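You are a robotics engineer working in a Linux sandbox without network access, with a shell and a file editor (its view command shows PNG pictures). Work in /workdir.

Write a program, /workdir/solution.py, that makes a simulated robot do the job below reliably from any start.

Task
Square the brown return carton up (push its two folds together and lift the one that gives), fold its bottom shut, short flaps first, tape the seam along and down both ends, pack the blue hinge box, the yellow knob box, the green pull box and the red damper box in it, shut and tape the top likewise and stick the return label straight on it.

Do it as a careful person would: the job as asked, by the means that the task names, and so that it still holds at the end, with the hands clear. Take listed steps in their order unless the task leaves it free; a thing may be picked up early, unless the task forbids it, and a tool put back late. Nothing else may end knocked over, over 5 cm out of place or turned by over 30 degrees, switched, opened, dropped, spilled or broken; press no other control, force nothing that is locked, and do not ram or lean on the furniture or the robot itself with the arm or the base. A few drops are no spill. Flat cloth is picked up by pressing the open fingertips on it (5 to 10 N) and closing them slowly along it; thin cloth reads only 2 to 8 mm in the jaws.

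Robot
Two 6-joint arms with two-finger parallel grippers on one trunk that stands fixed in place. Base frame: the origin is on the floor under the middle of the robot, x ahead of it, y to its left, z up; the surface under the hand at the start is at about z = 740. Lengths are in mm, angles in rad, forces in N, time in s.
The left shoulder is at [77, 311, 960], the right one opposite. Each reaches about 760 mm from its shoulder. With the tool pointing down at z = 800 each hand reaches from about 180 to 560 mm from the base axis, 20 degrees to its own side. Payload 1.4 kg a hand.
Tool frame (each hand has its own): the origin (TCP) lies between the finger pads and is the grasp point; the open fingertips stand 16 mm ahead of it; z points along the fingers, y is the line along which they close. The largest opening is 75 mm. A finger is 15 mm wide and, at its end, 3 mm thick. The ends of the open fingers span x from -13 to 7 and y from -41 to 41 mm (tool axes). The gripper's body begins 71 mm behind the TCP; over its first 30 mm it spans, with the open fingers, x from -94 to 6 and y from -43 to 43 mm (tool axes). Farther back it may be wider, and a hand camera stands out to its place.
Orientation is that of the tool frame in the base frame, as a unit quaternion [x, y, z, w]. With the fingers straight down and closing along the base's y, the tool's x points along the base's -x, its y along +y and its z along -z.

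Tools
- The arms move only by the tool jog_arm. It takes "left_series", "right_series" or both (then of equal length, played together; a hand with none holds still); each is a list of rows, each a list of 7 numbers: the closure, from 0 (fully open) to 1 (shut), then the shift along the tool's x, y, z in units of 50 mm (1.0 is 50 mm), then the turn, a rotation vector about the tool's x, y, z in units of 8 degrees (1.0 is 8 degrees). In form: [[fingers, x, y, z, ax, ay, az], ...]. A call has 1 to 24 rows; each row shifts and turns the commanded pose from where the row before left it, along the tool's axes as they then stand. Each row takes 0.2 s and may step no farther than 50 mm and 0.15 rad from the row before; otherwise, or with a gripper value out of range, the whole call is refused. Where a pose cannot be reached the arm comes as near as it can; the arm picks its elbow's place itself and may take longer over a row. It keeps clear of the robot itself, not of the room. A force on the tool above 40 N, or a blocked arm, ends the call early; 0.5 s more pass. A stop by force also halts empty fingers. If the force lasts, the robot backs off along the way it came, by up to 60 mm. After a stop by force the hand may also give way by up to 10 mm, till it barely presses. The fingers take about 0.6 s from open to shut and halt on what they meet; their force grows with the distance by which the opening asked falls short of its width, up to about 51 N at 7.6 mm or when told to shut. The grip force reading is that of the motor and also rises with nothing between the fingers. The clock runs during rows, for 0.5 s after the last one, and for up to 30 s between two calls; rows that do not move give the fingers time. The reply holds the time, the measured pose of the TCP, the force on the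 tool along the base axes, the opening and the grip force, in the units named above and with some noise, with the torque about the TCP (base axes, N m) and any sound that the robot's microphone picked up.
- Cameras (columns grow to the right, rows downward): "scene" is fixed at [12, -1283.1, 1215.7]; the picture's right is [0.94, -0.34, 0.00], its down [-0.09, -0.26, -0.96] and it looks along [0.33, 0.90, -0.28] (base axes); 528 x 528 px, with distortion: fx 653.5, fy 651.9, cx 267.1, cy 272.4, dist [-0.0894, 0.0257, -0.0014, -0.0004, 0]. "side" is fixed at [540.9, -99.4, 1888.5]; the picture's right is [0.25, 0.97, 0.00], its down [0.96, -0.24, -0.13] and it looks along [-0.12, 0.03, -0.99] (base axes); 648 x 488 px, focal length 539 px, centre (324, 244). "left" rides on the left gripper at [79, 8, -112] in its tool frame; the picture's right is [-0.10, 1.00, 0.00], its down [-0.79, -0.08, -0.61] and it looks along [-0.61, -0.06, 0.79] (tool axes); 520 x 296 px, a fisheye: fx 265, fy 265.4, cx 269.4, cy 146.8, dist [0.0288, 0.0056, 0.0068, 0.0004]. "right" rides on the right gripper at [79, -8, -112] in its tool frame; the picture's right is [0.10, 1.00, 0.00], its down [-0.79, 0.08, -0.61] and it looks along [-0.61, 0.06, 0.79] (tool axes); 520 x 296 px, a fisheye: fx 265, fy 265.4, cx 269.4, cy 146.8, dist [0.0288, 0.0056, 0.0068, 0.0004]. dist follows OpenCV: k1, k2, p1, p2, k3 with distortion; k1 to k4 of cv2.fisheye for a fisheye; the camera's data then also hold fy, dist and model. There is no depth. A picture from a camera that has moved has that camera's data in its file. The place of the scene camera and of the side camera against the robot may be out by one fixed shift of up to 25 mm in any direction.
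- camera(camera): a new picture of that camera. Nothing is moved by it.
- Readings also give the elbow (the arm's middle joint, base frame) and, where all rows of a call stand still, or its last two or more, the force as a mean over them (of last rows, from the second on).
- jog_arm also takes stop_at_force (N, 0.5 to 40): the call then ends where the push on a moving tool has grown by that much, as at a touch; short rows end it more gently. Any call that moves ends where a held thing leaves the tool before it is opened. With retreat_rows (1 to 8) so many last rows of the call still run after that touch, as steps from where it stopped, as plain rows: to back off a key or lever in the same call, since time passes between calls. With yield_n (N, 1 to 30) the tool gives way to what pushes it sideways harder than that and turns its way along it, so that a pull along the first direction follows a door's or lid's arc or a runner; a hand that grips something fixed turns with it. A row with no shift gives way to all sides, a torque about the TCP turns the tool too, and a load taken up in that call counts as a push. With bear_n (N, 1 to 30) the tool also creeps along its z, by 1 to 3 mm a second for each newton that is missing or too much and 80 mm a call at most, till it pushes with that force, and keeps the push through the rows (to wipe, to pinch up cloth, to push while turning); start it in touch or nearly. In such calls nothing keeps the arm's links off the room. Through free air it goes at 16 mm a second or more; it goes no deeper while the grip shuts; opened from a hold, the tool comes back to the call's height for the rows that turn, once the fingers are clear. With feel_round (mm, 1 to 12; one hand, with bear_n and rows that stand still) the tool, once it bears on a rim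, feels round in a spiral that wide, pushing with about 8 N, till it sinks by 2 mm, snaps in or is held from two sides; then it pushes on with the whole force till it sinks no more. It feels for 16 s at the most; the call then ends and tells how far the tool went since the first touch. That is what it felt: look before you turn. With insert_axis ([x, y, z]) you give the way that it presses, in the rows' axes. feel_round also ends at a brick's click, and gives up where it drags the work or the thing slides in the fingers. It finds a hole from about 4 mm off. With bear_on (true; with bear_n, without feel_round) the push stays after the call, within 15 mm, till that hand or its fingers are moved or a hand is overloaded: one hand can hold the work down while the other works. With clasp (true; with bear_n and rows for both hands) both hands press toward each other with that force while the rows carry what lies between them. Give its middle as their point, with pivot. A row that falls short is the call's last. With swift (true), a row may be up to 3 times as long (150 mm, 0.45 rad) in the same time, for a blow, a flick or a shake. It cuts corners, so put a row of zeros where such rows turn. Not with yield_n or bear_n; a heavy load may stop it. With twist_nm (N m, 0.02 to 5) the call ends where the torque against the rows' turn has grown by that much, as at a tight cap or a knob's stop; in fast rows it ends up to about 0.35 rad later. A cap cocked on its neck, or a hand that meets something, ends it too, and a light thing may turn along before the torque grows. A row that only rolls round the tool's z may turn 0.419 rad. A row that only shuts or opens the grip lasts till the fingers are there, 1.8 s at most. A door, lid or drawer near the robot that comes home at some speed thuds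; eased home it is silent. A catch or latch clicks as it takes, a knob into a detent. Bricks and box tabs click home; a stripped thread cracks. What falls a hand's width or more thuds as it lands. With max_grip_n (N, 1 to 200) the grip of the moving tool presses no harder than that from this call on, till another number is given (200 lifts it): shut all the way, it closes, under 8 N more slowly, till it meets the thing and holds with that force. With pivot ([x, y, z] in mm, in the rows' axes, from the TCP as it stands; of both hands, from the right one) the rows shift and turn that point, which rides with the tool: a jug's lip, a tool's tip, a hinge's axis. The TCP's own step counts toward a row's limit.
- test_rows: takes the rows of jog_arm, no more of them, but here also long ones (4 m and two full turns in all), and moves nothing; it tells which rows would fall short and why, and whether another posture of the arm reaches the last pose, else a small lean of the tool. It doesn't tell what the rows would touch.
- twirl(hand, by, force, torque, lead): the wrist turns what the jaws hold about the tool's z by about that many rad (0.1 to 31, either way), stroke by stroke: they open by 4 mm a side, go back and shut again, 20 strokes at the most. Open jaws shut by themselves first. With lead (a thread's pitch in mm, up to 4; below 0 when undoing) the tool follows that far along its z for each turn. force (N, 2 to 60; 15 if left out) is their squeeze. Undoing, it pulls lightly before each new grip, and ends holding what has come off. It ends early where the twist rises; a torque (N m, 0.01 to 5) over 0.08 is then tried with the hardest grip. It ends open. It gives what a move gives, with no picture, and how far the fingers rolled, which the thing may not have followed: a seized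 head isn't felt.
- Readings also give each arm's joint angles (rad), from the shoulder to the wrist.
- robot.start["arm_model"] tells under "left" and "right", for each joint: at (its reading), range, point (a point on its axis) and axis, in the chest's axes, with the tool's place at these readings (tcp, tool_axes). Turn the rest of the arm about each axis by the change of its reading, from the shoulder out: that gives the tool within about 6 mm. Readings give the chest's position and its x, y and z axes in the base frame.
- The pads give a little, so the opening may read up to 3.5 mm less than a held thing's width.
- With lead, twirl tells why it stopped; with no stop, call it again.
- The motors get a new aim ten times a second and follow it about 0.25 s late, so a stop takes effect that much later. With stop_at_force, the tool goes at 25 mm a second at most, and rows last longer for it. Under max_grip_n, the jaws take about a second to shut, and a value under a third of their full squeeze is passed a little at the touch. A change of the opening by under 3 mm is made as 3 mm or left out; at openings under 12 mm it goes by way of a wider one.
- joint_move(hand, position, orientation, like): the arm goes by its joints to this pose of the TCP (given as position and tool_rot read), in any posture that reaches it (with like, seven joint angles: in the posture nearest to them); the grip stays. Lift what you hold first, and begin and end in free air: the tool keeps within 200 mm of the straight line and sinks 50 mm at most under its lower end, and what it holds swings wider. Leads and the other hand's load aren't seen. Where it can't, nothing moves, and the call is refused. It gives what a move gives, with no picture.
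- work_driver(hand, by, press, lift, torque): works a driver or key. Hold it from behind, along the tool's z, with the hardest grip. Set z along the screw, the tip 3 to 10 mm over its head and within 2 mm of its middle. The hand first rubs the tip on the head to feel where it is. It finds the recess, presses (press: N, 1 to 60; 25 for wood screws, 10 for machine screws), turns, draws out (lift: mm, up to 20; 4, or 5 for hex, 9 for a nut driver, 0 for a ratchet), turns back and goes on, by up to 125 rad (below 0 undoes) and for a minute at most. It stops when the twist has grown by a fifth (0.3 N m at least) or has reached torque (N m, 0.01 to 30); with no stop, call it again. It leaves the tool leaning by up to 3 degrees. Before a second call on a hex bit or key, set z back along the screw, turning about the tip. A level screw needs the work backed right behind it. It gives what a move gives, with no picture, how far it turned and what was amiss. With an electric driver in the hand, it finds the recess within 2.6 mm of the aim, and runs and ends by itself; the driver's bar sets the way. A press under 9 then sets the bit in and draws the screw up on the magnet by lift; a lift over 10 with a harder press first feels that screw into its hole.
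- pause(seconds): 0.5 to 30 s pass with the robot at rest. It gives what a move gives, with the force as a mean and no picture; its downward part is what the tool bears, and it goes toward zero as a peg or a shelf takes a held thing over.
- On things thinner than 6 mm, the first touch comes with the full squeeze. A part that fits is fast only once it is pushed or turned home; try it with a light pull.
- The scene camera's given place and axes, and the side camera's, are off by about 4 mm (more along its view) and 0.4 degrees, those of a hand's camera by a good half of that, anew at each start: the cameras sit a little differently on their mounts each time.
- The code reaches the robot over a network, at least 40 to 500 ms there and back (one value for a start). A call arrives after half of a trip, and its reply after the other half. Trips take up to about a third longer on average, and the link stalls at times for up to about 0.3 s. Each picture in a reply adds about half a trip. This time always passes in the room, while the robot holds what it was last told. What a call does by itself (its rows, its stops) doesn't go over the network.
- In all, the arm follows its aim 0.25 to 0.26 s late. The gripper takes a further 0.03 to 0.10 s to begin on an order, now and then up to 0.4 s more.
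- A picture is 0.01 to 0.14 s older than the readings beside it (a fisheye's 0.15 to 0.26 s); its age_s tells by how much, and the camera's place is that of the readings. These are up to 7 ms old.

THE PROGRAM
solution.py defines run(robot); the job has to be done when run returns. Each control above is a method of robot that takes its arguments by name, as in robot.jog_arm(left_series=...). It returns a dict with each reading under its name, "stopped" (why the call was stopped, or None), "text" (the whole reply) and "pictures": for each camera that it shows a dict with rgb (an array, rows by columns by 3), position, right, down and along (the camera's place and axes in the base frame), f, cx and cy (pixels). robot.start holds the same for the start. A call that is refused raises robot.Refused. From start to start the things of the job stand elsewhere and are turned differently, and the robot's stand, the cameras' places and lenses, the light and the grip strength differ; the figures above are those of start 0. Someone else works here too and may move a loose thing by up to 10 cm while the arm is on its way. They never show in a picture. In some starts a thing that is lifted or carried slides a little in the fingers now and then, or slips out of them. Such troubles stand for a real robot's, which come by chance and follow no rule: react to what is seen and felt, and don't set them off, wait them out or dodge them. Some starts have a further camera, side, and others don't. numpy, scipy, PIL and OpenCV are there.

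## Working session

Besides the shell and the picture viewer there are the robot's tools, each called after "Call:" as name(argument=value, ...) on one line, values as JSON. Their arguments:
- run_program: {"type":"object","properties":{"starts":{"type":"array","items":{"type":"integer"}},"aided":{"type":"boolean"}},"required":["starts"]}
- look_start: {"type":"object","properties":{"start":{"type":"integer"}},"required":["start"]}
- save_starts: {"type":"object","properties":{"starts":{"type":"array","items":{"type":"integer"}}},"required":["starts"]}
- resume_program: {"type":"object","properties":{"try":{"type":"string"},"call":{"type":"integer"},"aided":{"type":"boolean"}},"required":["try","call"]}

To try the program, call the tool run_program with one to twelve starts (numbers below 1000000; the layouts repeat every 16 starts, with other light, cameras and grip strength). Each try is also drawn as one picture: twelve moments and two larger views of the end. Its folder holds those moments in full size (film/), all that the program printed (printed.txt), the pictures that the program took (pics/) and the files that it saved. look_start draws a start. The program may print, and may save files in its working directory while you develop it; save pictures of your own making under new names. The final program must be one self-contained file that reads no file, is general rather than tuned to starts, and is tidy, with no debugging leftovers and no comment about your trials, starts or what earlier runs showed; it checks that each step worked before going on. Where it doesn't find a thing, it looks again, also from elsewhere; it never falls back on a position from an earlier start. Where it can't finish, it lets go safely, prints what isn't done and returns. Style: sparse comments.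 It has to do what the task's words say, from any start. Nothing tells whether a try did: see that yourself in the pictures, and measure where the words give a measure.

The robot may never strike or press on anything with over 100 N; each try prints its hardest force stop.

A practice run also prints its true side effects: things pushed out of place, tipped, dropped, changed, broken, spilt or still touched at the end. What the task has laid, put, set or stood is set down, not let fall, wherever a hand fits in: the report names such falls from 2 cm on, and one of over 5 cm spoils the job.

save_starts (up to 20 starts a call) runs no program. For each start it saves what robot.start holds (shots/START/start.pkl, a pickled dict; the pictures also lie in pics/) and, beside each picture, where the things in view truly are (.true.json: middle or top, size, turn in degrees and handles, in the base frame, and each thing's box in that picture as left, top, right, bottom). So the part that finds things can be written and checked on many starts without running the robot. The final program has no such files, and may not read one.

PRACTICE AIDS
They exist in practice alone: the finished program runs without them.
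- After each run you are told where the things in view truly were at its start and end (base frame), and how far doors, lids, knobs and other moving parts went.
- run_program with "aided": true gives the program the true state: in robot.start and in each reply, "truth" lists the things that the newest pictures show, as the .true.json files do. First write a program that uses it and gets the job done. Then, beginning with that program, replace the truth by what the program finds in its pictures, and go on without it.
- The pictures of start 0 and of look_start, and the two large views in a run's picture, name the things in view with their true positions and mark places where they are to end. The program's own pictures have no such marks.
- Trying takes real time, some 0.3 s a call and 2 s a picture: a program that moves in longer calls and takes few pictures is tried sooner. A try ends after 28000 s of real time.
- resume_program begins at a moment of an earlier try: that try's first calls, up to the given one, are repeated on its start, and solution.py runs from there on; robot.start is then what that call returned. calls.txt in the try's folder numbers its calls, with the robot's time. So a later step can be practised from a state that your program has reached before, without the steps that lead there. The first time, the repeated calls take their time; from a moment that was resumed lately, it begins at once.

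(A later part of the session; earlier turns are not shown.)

```bash
cd /workdir; cat endsheet.py | head -40
```

```text
import sys,glob,cv2,numpy as np
run=sys.argv[1]; k=sys.argv[2]
ims=[]
for d in sorted(glob.glob(f'runs/{run}_start*')):
    f=sorted(glob.glob(d+f'/film/{k}_*.png'))[-1]
    im=cv2.imread(f); print(f,im.shape)
    im=cv2.resize(im,(480,480),interpolation=cv2.INTER_AREA)
    cv2.putText(im,d.split('_')[-1],(3,18),0,.6,(0,255,0),2); ims.append(im)
while len(ims)%4: ims.append(ims[0]*0)
cv2.imwrite('v/a.png',np.vstack([np.hstack(ims[i:i+4]) for i in range(0,len(ims),4)]))
```

```bash
cd /workdir && python3 endsheet.py 136 11 >/dev/null; cp v/a.png v/end136.png; python3 - <<'E'
import cv2,numpy as np
d='runs/136_start127/pics/'
ims=[cv2.imread(d+n) for n in ('1032_left.png','1035_left.png','1038_left.png')]
ims=[cv2.resize(i,None,fx=1.5,fy=1.5) for i in ims]
cv2.imwrite('v/b.png',np.vstack(ims))
E
sed -n 30,77p src/i_tape.py; ./lg 136_start127 start end "gun r\|found gun" | head -30
```

```text
        up, lean = arc(gun, *option), high + (20 if to_nose else -20)
        below, blocks = -up[-1].R[2], self.blocks('gun') + self.room['robot']

        def rate(option):
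            aims = arc(option[0], not to_nose, option[1], lean, .3)
            nose = aims[-1].point + aims[-1].R @ below * 250
            return min(ease(aims), self.inside_table(nose) - 25, *[distance(nose, block) - 45 for block in blocks])

        spots = [place(x, y, GUN_HEIGHT, yaw) for x, y, yaw in product(range(280, 640, 30), range(-550, -200, 30), range(0, 360, 15))]
        spots = [spot for spot in sorted(spots, key=lambda spot: norm(spot.p - self.gun_park.p)) if self.gun_room(spot) > 10]
        spot, low = choose(product(spots, (0, 20)), rate, 15, -10, 'to turn the gun over')
        back = arc(spot, not to_nose, low, lean, .3)[::-1]
        self.note('overturn', option, I(spot.p), spot.yaw, low)

        def lay():
            self.travel(right, back[0], pace=.4)
            self.st('across', right); self.tell('red tape gun')
            self.grip(right, 1, 15)
            right.hold(GUN_WEIGHT - .5)
            self.go(right, *back[1:], step=10)
            self.st('back', right); self.tell('red tape gun')
            right.hold()
            self.grip(right, .2)
            self.go(right, back[-1].by(80 * Z), step=25)
            self.enter('gun', spot)

        self.travel(right, up[0].by(80 * Z), .2)
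        self.seize_gun(up[0], 15)
        right.hold(GUN_WEIGHT - .5)
        self.put_back = lay
        self.go(right, *up[1:], step=12)
        self.grip(right, 1)
        self.st('up', right); self.tell('red tape gun')
        right.hold(GUN_WEIGHT, 125 * below, [(*way * below, 55) for way in (100, 170, 235)])
        lay()

    def lift_gun(self, grip, gun):
        right, aim = self.right, grip.on(gun)
        self.travel(right, aim.by(80 * Z), .2)
        self.check_stayed('gun', right)
        self.seize_gun(aim)
        hub = self.hub()
        right.hold(*grip.load)
        self.put_back = partial(self.lay_gun, grip, gun)
        self.go(right, aim.by(90 * Z), step=12)
        return hub

    def take_gun(self, grip):
```

View /workdir/v/end136.png

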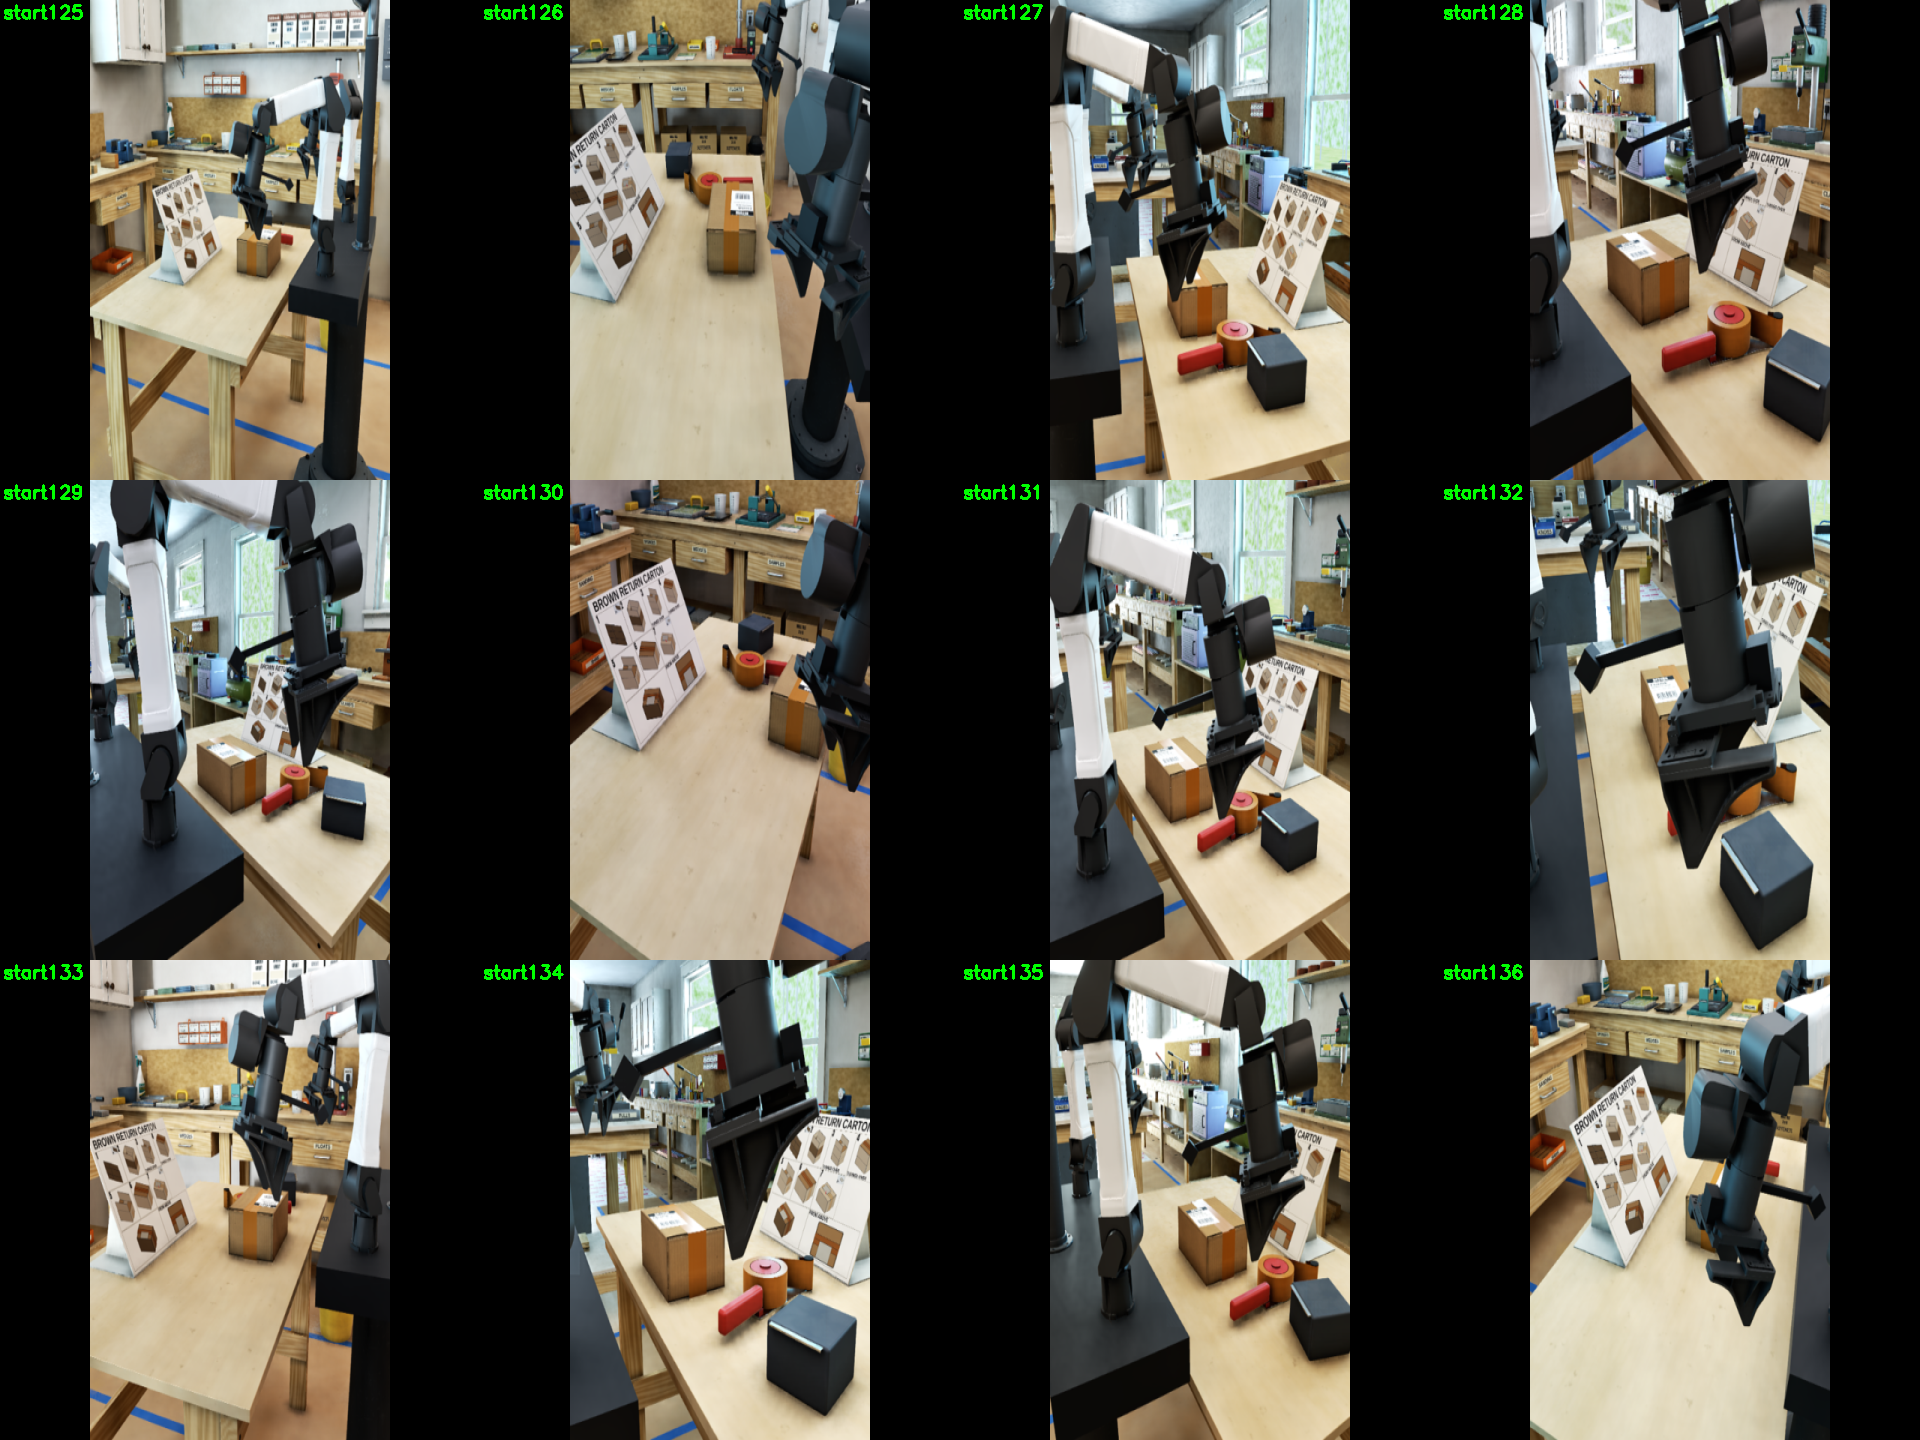

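View /workdir/v/b.png

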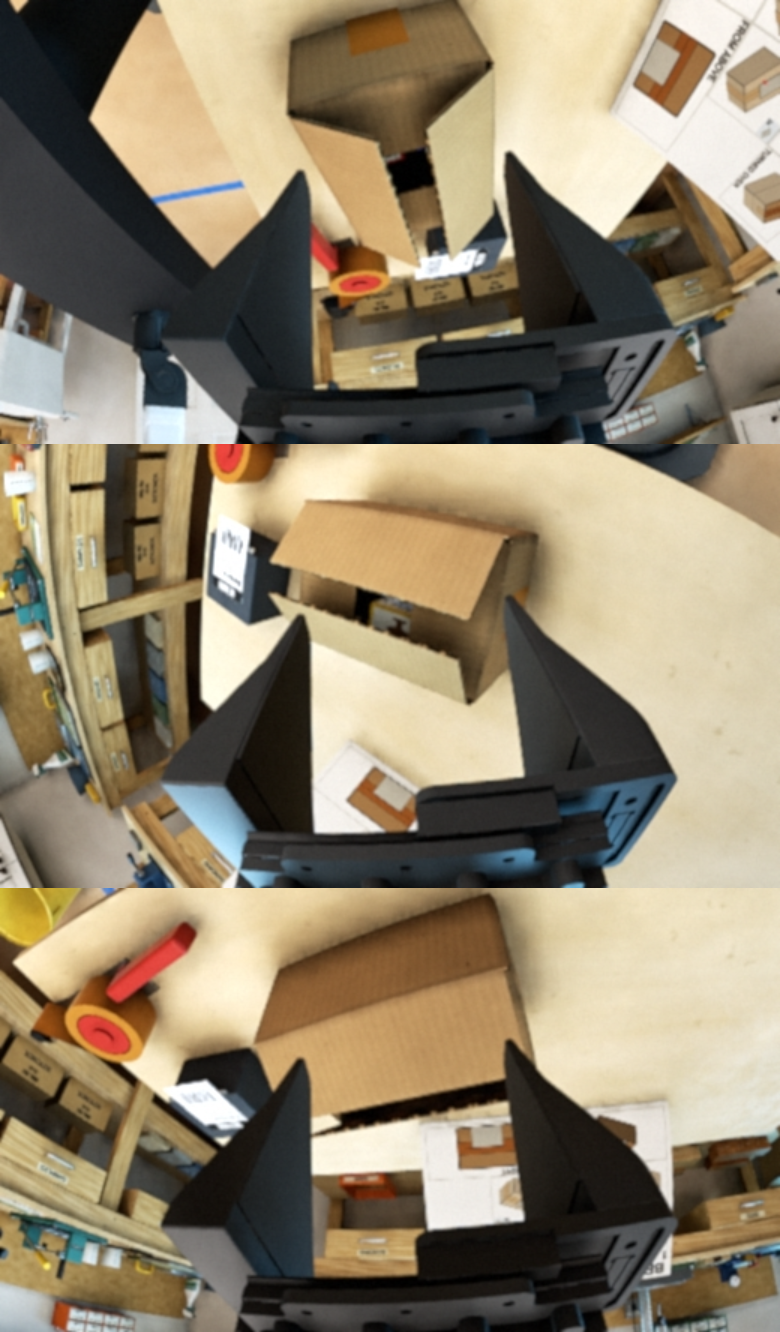

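```bash
cd /workdir && grep -n "def seize_gun" -A22 src/*.py | cut -d- -f3- ; grep -n "^1036\|^1035\|^1033\|^1082\|^1081" runs/136_start127/printed.txt runs/136_start127/log.txt 2>/dev/null | cut -c1-600; ls runs/136_start127; grep -h " gun r " runs/136_start1*/log.txt | cut -c1-120 | head -60
```

```text
src/i_tape.py:6:    def seize_gun(self, aim, force=200):
        right = self.right
        self.go(right, aim, step=15)
        self.settle(right)
        self.grip(right, 1, force)
        self.st('gun', right)
        if abs(right.opening - 22) > 5:
            raise Miss('the gun was missed')
        del self.room['gun']

    def overturn_gun(self, gun):
        """Lets the upturned gun swing loosely from its tail and lays it down on its other side."""
        right, angles = self.right, (0, *range(2, 83, 8), 90)

        def arc(spot, to_nose, low, high, drag):
            return [right.tipped(Aim(spot(153 - 283 * cos(a) + drag * a, -17, 283 * sin(a) + 22 * cos(a) - 29 + 28 * (a == 90)),
                                     down(spot.yaw + 180 * to_nose, np.interp(a, (0, 82), (low, high)))), a / 8) for a in angles]

        def ease(aims):
            return min(self.ease(right, aims, .2, ['gun'], tips=False), self.freedom(right, aims[0]) + 10)

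        options = [(to_nose, low, high + 20 * (not to_nose), drag)
                   for to_nose, low, high, drag in product((True, False), range(-10, 51, 10), (0, 10, 20), (-.3, -1.5))]
calls.txt
ck_blue.pkl
ck_cleared.pkl
ck_freed.pkl
ck_green.pkl
ck_gun.pkl
ck_label.pkl
ck_long.pkl
ck_long2.pkl
ck_open.pkl
ck_parked.pkl
ck_red.pkl
ck_rest.pkl
ck_short.pkl
ck_short2.pkl
ck_square.pkl
ck_stood.pkl
ck_survey.pkl
ck_taped.pkl
ck_taped2.pkl
ck_tipped.pkl
ck_yellow.pkl
film
film.png
log.txt
pics
printed.txt
shot_0201_scene.pkl
shot_0260_scene.pkl
shot_0264_scene.pkl
shot_0294_scene.pkl
shot_0314_scene.pkl
shot_0319_scene.pkl
shot_0322_scene.pkl
shot_0326_scene.pkl
shot_0330_scene.pkl
shot_0380_scene.pkl
shot_0389_scene.pkl
shot_0437_scene.pkl
shot_0452_scene.pkl
shot_0669_scene.pkl
shot_0673_scene.pkl
shot_0726_scene.pkl
shot_0730_scene.pkl
shot_0783_scene.pkl
shot_0787_scene.pkl
shot_0841_scene.pkl
shot_0845_scene.pkl
shot_0900_scene.pkl
shot_0904_scene.pkl
shot_0934_scene.pkl
shot_0954_scene.pkl
shot_0959_scene.pkl
shot_0962_scene.pkl
shot_0966_scene.pkl
shot_0970_scene.pkl
shot_1037_scene.pkl
shot_1093_scene.pkl
shot_1102_scene.pkl
shot_1150_scene.pkl
shot_1165_scene.pkl
shot_1309_scene.pkl
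shot_1316_scene.pkl
shot_1344_scene.pkl
solution.py
views_0112_survey.pkl
views_0125_gun.pkl
views_0128_gun_hover.pkl
views_0154_carton.pkl
views_0174_carton.pkl
views_0180_carton_hover.pkl
views_0224_lying.pkl
views_0253_rim.pkl
views_0284_rim.pkl
views_0350_rim.pkl
views_0363_gun.pkl
views_0366_gun_hover.pkl
views_0484_rim.pkl
views_0498_blue.pkl
views_0510_red.pkl
views_0522_yellow.pkl
views_0534_green.pkl
views_0537_green_hover.pkl
views_0559_green.pkl
views_0579_rim.pkl
views_0605_lying.pkl
views_0634_rim.pkl
views_0648_blue.pkl
views_0651_blue_hover.pkl
views_0661_slide_blue.pkl
views_0692_rim.pkl
views_0706_yellow.pkl
views_0709_yellow_hover.pkl
views_0718_slide_yellow.pkl
views_0749_rim.pkl
views_0763_green.pkl
views_0766_green_hover.pkl
views_0775_slide_green.pkl
views_0806_rim.pkl
views_0820_red.pkl
views_0823_red_hover.pkl
views_0833_slide_red.pkl
views_0864_rim.pkl
views_0894_rim.pkl
views_0924_rim.pkl
views_0990_rim.pkl
views_1020_rim.pkl
views_1032_gun.pkl
views_1035_gun_hover.pkl
views_1064_rim.pkl
views_1076_gun.pkl
views_1080_gun_hover.pkl
views_1196_rim.pkl
views_1226_rim.pkl
views_1239_gun.pkl
views_1242_gun_hover.pkl
views_1267_gun.pkl
views_1280_feeder.pkl
views_1280_label.pkl
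views_1283_feeder_hover.pkl
views_1304_label.pkl
views_1343_label.pkl
views_1343_rim.pkl
[130 196s] gun r [ 420 -279  762] miss [0 0 0] [0 0 0] F [-1 -1  2] o 22
[371 651s] gun r [ 304 -350  760] miss [ 2 -1  2] [0 0 0] F [0 2 2] o 22
[1038 1669s] gun r [ 301 -348  762] miss [ 1 -1  0] [0 0 0] F [-1 -1  3] o 22
[1201 1892s] gun r [ 298 -337  761] miss [1 0 1] [0 0 0] F [-2  1  1] o 22
[132 207s] gun r [ 441 -282  762] miss [1 0 0] [0 0 0] F [-1  0 -1] o 22
[355 638s] gun r [ 327 -354  764] miss [-2  2 -2] [0 0 1] F [0 0 0] o 22
[1094 1809s] gun r [ 321 -353  761] miss [1 0 1] [0 0 0] F [-2  1  0] o 22
[1256 2040s] gun r [ 321 -349  762] miss [0 1 0] [0 0 0] F [ 0 -2  0] o 22
[130 220s] gun r [ 395 -237  762] miss [0 1 0] [0 0 0] F [-1  0  2] o 22
[370 721s] gun r [ 303 -351  762] miss [ 0 -1  0] [0 0 0] F [0 0 0] o 22
[1082 1930s] gun r [ 313 -343  762] miss [1 0 0] [0 0 0] F [0 1 4] o 22
[1246 2183s] gun r [ 299 -338  762] miss [1 1 0] [0 0 0] F [-1  0  0] o 22
[132 242s] gun r [ 390 -319  762] miss [1 0 0] [0 0 0] F [ 1  0 -1] o 22
[466 962s] gun r [ 292 -352  762] miss [-1  0  0] [0 0 0] F [0 0 0] o 22
[492 1006s] gun r [ 285 -341  763] miss [-1  0 -1] [0 0 0] F [0 1 0] o 22
[1133 2191s] gun r [ 293 -360  764] miss [-2  0 -2] [0 0 0] F [ 0 -1  1] o 22
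[1297 2472s] gun r [ 289 -340  762] miss [1 1 0] [ 0 -1  0] F [1 0 0] o 22
[134 252s] gun r [ 503 -210  761] miss [ 0 -1  1] [0 0 0] F [0 1 0] o 22
[373 784s] gun r [ 330 -345  762] miss [0 0 0] [0 0 0] F [ 1 -1  3] o 22
[1124 2187s] gun r [ 331 -355  761] miss [0 1 1] [0 0 0] F [ 0 -1  0] o 22
[1285 2460s] gun r [ 332 -345  761] miss [-1  0  1] [0 0 0] F [ 1 -1  2] o 22
[134 211s] gun r [ 583 -202  758] miss [2 1 4] [ 0 -1  0] F [-2  0  1] o 22
[379 683s] gun r [ 372 -354  764] miss [-2  2 -2] [0 0 0] F [-1  2  0] o 22
[1066 1732s] gun r [ 371 -346  761] miss [0 0 1] [0 0 0] F [-1  0  0] o 22
[1228 1957s] gun r [ 368 -335  763] miss [ 0 -1 -1] [0 0 0] F [0 0 0] o 22
[133 218s] gun r [ 451 -183  760] miss [1 1 2] [0 0 0] F [-1  0 -1] o 22
[377 709s] gun r [ 313 -315  762] miss [-1  0  0] [0 0 0] F [1 0 2] o 22
[1072 1820s] gun r [ 312 -313  762] miss [-1  0  0] [0 0 1] F [1 0 1] o 22
[1236 2061s] gun r [ 310 -302  762] miss [0 0 0] [0 0 0] F [0 0 0] o 22
[132 215s] gun r [ 406 -147  760] miss [1 0 2] [0 0 0] F [0 1 0] o 22
[159 249s] gun r [ 408 -232  763] miss [-4  1 -1] [0 1 0] F [-2  2 11] o 22
[403 760s] gun r [ 284 -321  764] miss [-1  0 -2] [0 0 0] F [0 1 0] o 22
[1070 1882s] gun r [ 283 -322  765] miss [-2  0 -3] [0 0 0] F [1 0 0] o 22
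[1233 2133s] gun r [ 277 -330  762] miss [-1  0  0] [0 0 0] F [-2  1  1] o 22
[134 228s] gun r [ 456 -224  761] miss [0 2 1] [0 0 0] F [-1  0  0] o 22
[355 664s] gun r [ 273 -209  761] miss [0 1 1] [0 0 0] F [0 1 2] o 22
[984 1696s] gun r [ 273 -210  760] miss [1 1 2] [0 0 0] F [0 1 1] o 22
[1146 1940s] gun r [ 271 -197  762] miss [-1  1  0] [0 0 1] F [ 0 -1  0] o 22
[132 218s] gun r [ 486 -146  763] miss [-1  1 -1] [0 0 0] F [-2  0  1] o 22
[375 709s] gun r [ 310 -330  761] miss [1 0 1] [0 0 0] F [-2 -2  3] o 22
[1084 1872s] gun r [ 307 -325  761] miss [0 0 1] [0 0 0] F [0 0 1] o 22
[1248 2122s] gun r [ 308 -319  763] miss [-2  1 -1] [ 0  0 -1] F [-1 -1  0] o 22
[133 224s] gun r [ 424 -280  760] miss [1 0 2] [0 0 0] F [-2  0  0] o 22
[376 705s] gun r [ 300 -347  761] miss [1 0 1] [0 0 0] F [-1  2  2] o 22
[1047 1816s] gun r [ 302 -346  761] miss [0 0 1] [0 0 0] F [-1  0 -1] o 22
[1210 2065s] gun r [ 301 -337  761] miss [0 1 1] [0 0 0] F [1 0 0] o 22
[132 220s] gun r [ 351 -299  763] miss [-1  0 -1] [0 0 0] F [-1  0  1] o 22
[372 709s] gun r [ 290 -349  760] miss [0 0 2] [0 0 0] F [-1  0  2] o 22
[1086 1897s] gun r [ 293 -349  762] miss [-1  0  0] [0 0 0] F [ 2  0 -1] o 22
[1249 2143s] gun r [ 291 -339  762] miss [-1  0  0] [0 0 0] F [ 0  0 -1] o 22
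```

```bash
cd /workdir && cmp solution.py final_135.py
```

```text
(no output)
```

Call:
run_program(starts=[137,138,139,140,141,142,143,144,145,146,147,148])

```text
start 137: the program ran to its end; ended at 2930 s after 1423 calls; force stops 0; side effects: none; picture: runs/137_start137/film.png
truly, at the start (base frame, mm): brown return carton middle [465.0, 133.0, 742.0], turned -2.0 degrees; blue hinge box middle [600.0, 519.0, 759.0], turned -106.0 degrees; brown return carton inside top [464.0, 88.0, 818.0], turned -2.0 degrees; yellow knob box middle [451.0, 505.0, 759.0], turned 176.0 degrees; green pull box middle [532.0, 364.0, 755.0], turned -153.0 degrees; red damper box middle [316.0, 469.0, 754.0], turned -67.0 degrees; return label middle [445.0, -322.0, 815.0], turned -108.0 degrees; label feeder middle [470.0, -330.0, 777.0], turned -108.0 degrees; red tape gun middle [539.0, -117.0, 769.0], turned 12.0 degrees
truly, at the end (base frame, mm): brown return carton middle [511.0, 81.0, 792.0], turned -100.0 degrees; blue hinge box middle [473.0, 101.0, 766.0], turned 79.0 degrees; brown return carton inside top [435.0, 94.0, 748.0], turned -100.0 degrees; yellow knob box middle [481.0, 101.0, 804.0], turned 79.0 degrees; green pull box middle [403.0, 109.0, 762.0], turned 80.0 degrees; red damper box middle [409.0, 111.0, 791.0], turned 80.0 degrees; return label middle [404.0, 102.0, 845.0], turned -12.0 degrees; label feeder middle [470.0, -330.0, 777.0], turned -108.0 degrees; brown return carton left wall middle [455.0, 206.0, 792.0], turned to 91.7 degrees (shut 90.0, open 0.0); brown return carton left top flap middle [447.0, 169.0, 839.0], turned to 89.9 degrees (shut 90.0, open 0.0); brown return carton back top flap middle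 [398.0, 105.0, 843.0], turned to 90.2 degrees (shut 90.0, open 0.0); brown return carton back wall middle [360.0, 111.0, 792.0], turned to 88.3 degrees (shut 90.0, open 0.0); brown return carton left bottom flap middle [447.0, 169.0, 745.0], turned to 89.7 degrees (shut 90.0, open 0.0); brown return carton front top flap middle [473.0, 87.0, 843.0], turned to 90.2 degrees (shut 90.0, open 0.0); brown return carton back bottom flap middle [398.0, 105.0, 742.0], turned to 90.0 degrees (shut 90.0, open 0.0)
truly, parts that move: brown return carton left top flap turns from 90 (shut) to 0 (open) degrees: 0 at the start, -1.7 to 101 on the way, 89.9 at the end; brown return carton front top flap turns from 90 (shut) to 0 (open) degrees: 0 at the start, -8.3 to 90.4 on the way, 90.2 at the end; brown return carton left wall turns from 90 (shut) to 0 (open) degrees: 2 at the start, 2 to 133.8 on the way, 91.7 at the end; brown return carton back top flap turns from 90 (shut) to 0 (open) degrees: 0 at the start, -0.4 to 90.4 on the way, 90.2 at the end; brown return carton right top flap turns from 90 (shut) to 0 (open) degrees: -0 at the start, -0.2 to 154.3 on the way, 93.8 at the end; brown return carton back wall turns from 90 (shut) to 0 (open) degrees: 178 at the start, 46.2 to 178 on the way, 88.3 at the end; brown return carton left bottom flap turns from 90 (shut) to 0 (open) degrees: 0 at the start, 0 to 154.9 on the way, 89.7 at the end; brown return carton front bottom flap turns from 90 (shut) to 0 (open) degrees: 0 at the start, -1.1 to 90.5 on the way, 90 at the end
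The carton is packed, taped and labelled.

start 138: the program ran to its end; ended at 2019 s after 1188 calls; force stops 0; side effects: none; picture: runs/137_start138/film.png
truly, at the start (base frame, mm): brown return carton middle [416.0, 11.0, 742.0], turned -95.0 degrees; blue hinge box middle [383.0, 306.0, 759.0], turned 113.0 degrees; brown return carton inside top [371.0, 15.0, 818.0], turned -95.0 degrees; yellow knob box middle [424.0, 434.0, 759.0], turned 30.0 degrees; green pull box middle [517.0, 305.0, 755.0], turned 124.0 degrees; red damper box middle [265.0, 289.0, 754.0], turned 118.0 degrees; return label middle [461.0, -487.0, 815.0], turned -78.0 degrees; label feeder middle [486.0, -481.0, 777.0], turned -78.0 degrees; red tape gun middle [470.0, -325.0, 769.0], turned 0.0 degrees; brown return carton left bottom flap middle [334.0, 54.0, 748.0], turned to 0.0 degrees (shut 90.0, open 0.0); brown return carton left wall middle [419.0, 46.0, 748.0], turned to 2.0 degrees (shut 90.0, open 0.0); brown return carton right bottom flap middle [314.0, -165.0, 744.0], turned to -0.0 degrees (shut 90.0, open 0.0); brown return carton front bottom flap middle [327.0, 19.0, 742.0], turned to 0.0 degrees (shut 90.0, open 0.0); brown return carton right wall middle [399.0, -173.0, 744.0], turned to 2.0 degrees (shut 90.0, open 0.0); brown return carton left top flap middle [504.0, 39.0, 748.0], turned to 0.0 degrees (shut 90.0, open 0.0); brown return carton back bottom flap middle [314.0, -130.0, 751.0], turned to 0.0 degrees (shut 90.0, open 0.0)
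truly, at the end (base frame, mm): brown return carton middle [515.0, -16.0, 792.0], turned -90.0 degrees; blue hinge box middle [475.0, 0.0, 765.0], turned -91.0 degrees; brown return carton inside top [438.0, -15.0, 748.0], turned -90.0 degrees; green pull box middle [404.0, 4.0, 762.0], turned 90.0 degrees; red damper box middle [405.0, 3.0, 791.0], turned 90.0 degrees; return label middle [411.0, -15.0, 845.0], turned -2.0 degrees; label feeder middle [486.0, -481.0, 777.0], turned -78.0 degrees; red tape gun middle [471.0, -323.0, 769.0], turned 1.0 degrees; brown return carton right wall middle [438.0, -125.0, 792.0], turned to 91.6 degrees (shut 90.0, open 0.0); brown return carton right top flap middle [439.0, -87.0, 837.0], turned to 93.9 degrees (shut 90.0, open 0.0); brown return carton left wall middle [439.0, 99.0, 792.0], turned to 91.6 degrees (shut 90.0, open 0.0)
truly, parts that move: brown return carton left bottom flap turns from 90 (shut) to 0 (open) degrees: 0 at the start, 0 to 154.7 on the way, 89.7 at the end; brown return carton left wall turns from 90 (shut) to 0 (open) degrees: 2 at the start, 2 to 135 on the way, 91.6 at the end; brown return carton right bottom flap turns from 90 (shut) to 0 (open) degrees: -0 at the start, -0 to 154.1 on the way, 89.7 at the end; brown return carton front bottom flap turns from 90 (shut) to 0 (open) degrees: 0 at the start, -1.2 to 90.5 on the way, 90 at the end; brown return carton right wall turns from 90 (shut) to 0 (open) degrees: 2 at the start, 2 to 135 on the way, 91.6 at the end; brown return carton left top flap turns from 90 (shut) to 0 (open) degrees: 0 at the start, -5.3 to 100.9 on the way, 89.9 at the end; brown return carton back bottom flap turns from 90 (shut) to 0 (open) degrees: 0 at the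 start, -10.5 to 90.5 on the way, 90 at the end; brown return carton front top flap turns from 90 (shut) to 0 (open) degrees: 0 at the start, -10.8 to 90.4 on the way, 90.2 at the end
The carton is packed, taped and labelled.

start 139: the program ran to its end; ended at 2474 s after 1216 calls; force stops 0; side effects: none; picture: runs/137_start139/film.png
truly, at the start (base frame, mm): brown return carton middle [375.0, 206.0, 742.0], turned -87.0 degrees; blue hinge box middle [298.0, 419.0, 759.0], turned 133.0 degrees; brown return carton inside top [331.0, 203.0, 818.0], turned -87.0 degrees; yellow knob box middle [240.0, 539.0, 759.0], turned -160.0 degrees; green pull box middle [542.0, 427.0, 755.0], turned 2.0 degrees; red damper box middle [452.0, 587.0, 754.0], turned 148.0 degrees; return label middle [508.0, -347.0, 815.0], turned -61.0 degrees; brown return carton back bottom flap middle [295.0, 51.0, 751.0], turned to 0.0 degrees (shut 90.0, open 0.0); brown return carton back wall middle [384.0, 56.0, 751.0], turned to 178.0 degrees (shut 90.0, open 0.0); brown return carton left bottom flap middle [289.0, 236.0, 748.0], turned to 0.0 degrees (shut 90.0, open 0.0); brown return carton left wall middle [373.0, 241.0, 748.0], turned to 2.0 degrees (shut 90.0, open 0.0); red tape gun middle [405.0, -160.0, 769.0], turned 7.0 degrees; brown return carton front bottom flap middle [287.0, 200.0, 742.0], turned to 0.0 degrees (shut 90.0, open 0.0); brown return carton back top flap middle [473.0, 61.0, 751.0], turned to 0.0 degrees (shut 90.0, open 0.0); brown return carton left top flap middle [458.0, 246.0, 748.0], turned to 0.0 degrees (shut 90.0, open 0.0); brown return carton front top flap middle [464.0, 211.0, 742.0], turned to 0.0 degrees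 (shut 90.0, open 0.0)
truly, at the end (base frame, mm): blue hinge box middle [482.0, 96.0, 766.0], turned -91.0 degrees; brown return carton inside top [443.0, 82.0, 748.0], turned -90.0 degrees; yellow knob box middle [488.0, 96.0, 804.0], turned 88.0 degrees; green pull box middle [409.0, 93.0, 762.0], turned -90.0 degrees; red damper box middle [410.0, 98.0, 791.0], turned -89.0 degrees; return label middle [409.0, 82.0, 845.0], turned -1.0 degrees; label feeder middle [530.0, -335.0, 777.0], turned -61.0 degrees; brown return carton left wall middle [442.0, 194.0, 792.0], turned to 90.4 degrees (shut 90.0, open 0.0); brown return carton left top flap middle [442.0, 156.0, 839.0], turned to 89.9 degrees (shut 90.0, open 0.0); red tape gun middle [404.0, -158.0, 769.0], turned 7.0 degrees; brown return carton left bottom flap middle [442.0, 156.0, 745.0], turned to 89.7 degrees (shut 90.0, open 0.0); brown return carton back top flap middle [404.0, 83.0, 843.0], turned to 90.2 degrees (shut 90.0, open 0.0); brown return carton back wall middle [366.0, 83.0, 792.0], turned to 89.6 degrees (shut 90.0, open 0.0)
truly, parts that move: brown return carton back bottom flap turns from 90 (shut) to 0 (open) degrees: 0 at the start, -8.8 to 90.6 on the way, 90 at the end; brown return carton back wall turns from 90 (shut) to 0 (open) degrees: 178 at the start, 46.7 to 178 on the way, 89.6 at the end; brown return carton left bottom flap turns from 90 (shut) to 0 (open) degrees: 0 at the start, 0 to 154.1 on the way, 89.7 at the end; brown return carton left wall turns from 90 (shut) to 0 (open) degrees: 2 at the start, 2 to 133.3 on the way, 90.4 at the end; brown return carton front bottom flap turns from 90 (shut) to 0 (open) degrees: 0 at the start, -0.9 to 90.6 on the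 way, 90 at the end; brown return carton back top flap turns from 90 (shut) to 0 (open) degrees: 0 at the start, -1.4 to 90.5 on the way, 90.2 at the end; brown return carton left top flap turns from 90 (shut) to 0 (open) degrees: 0 at the start, -3 to 100.8 on the way, 89.9 at the end; brown return carton front top flap turns from 90 (shut) to 0 (open) degrees: 0 at the start, -9.6 to 90.4 on the way, 90.2 at the end
The carton is packed, taped and labelled.

start 140: the program ran to its end; ended at 2418 s after 1297 calls; force stops 0; side effects: none; picture: runs/137_start140/film.png
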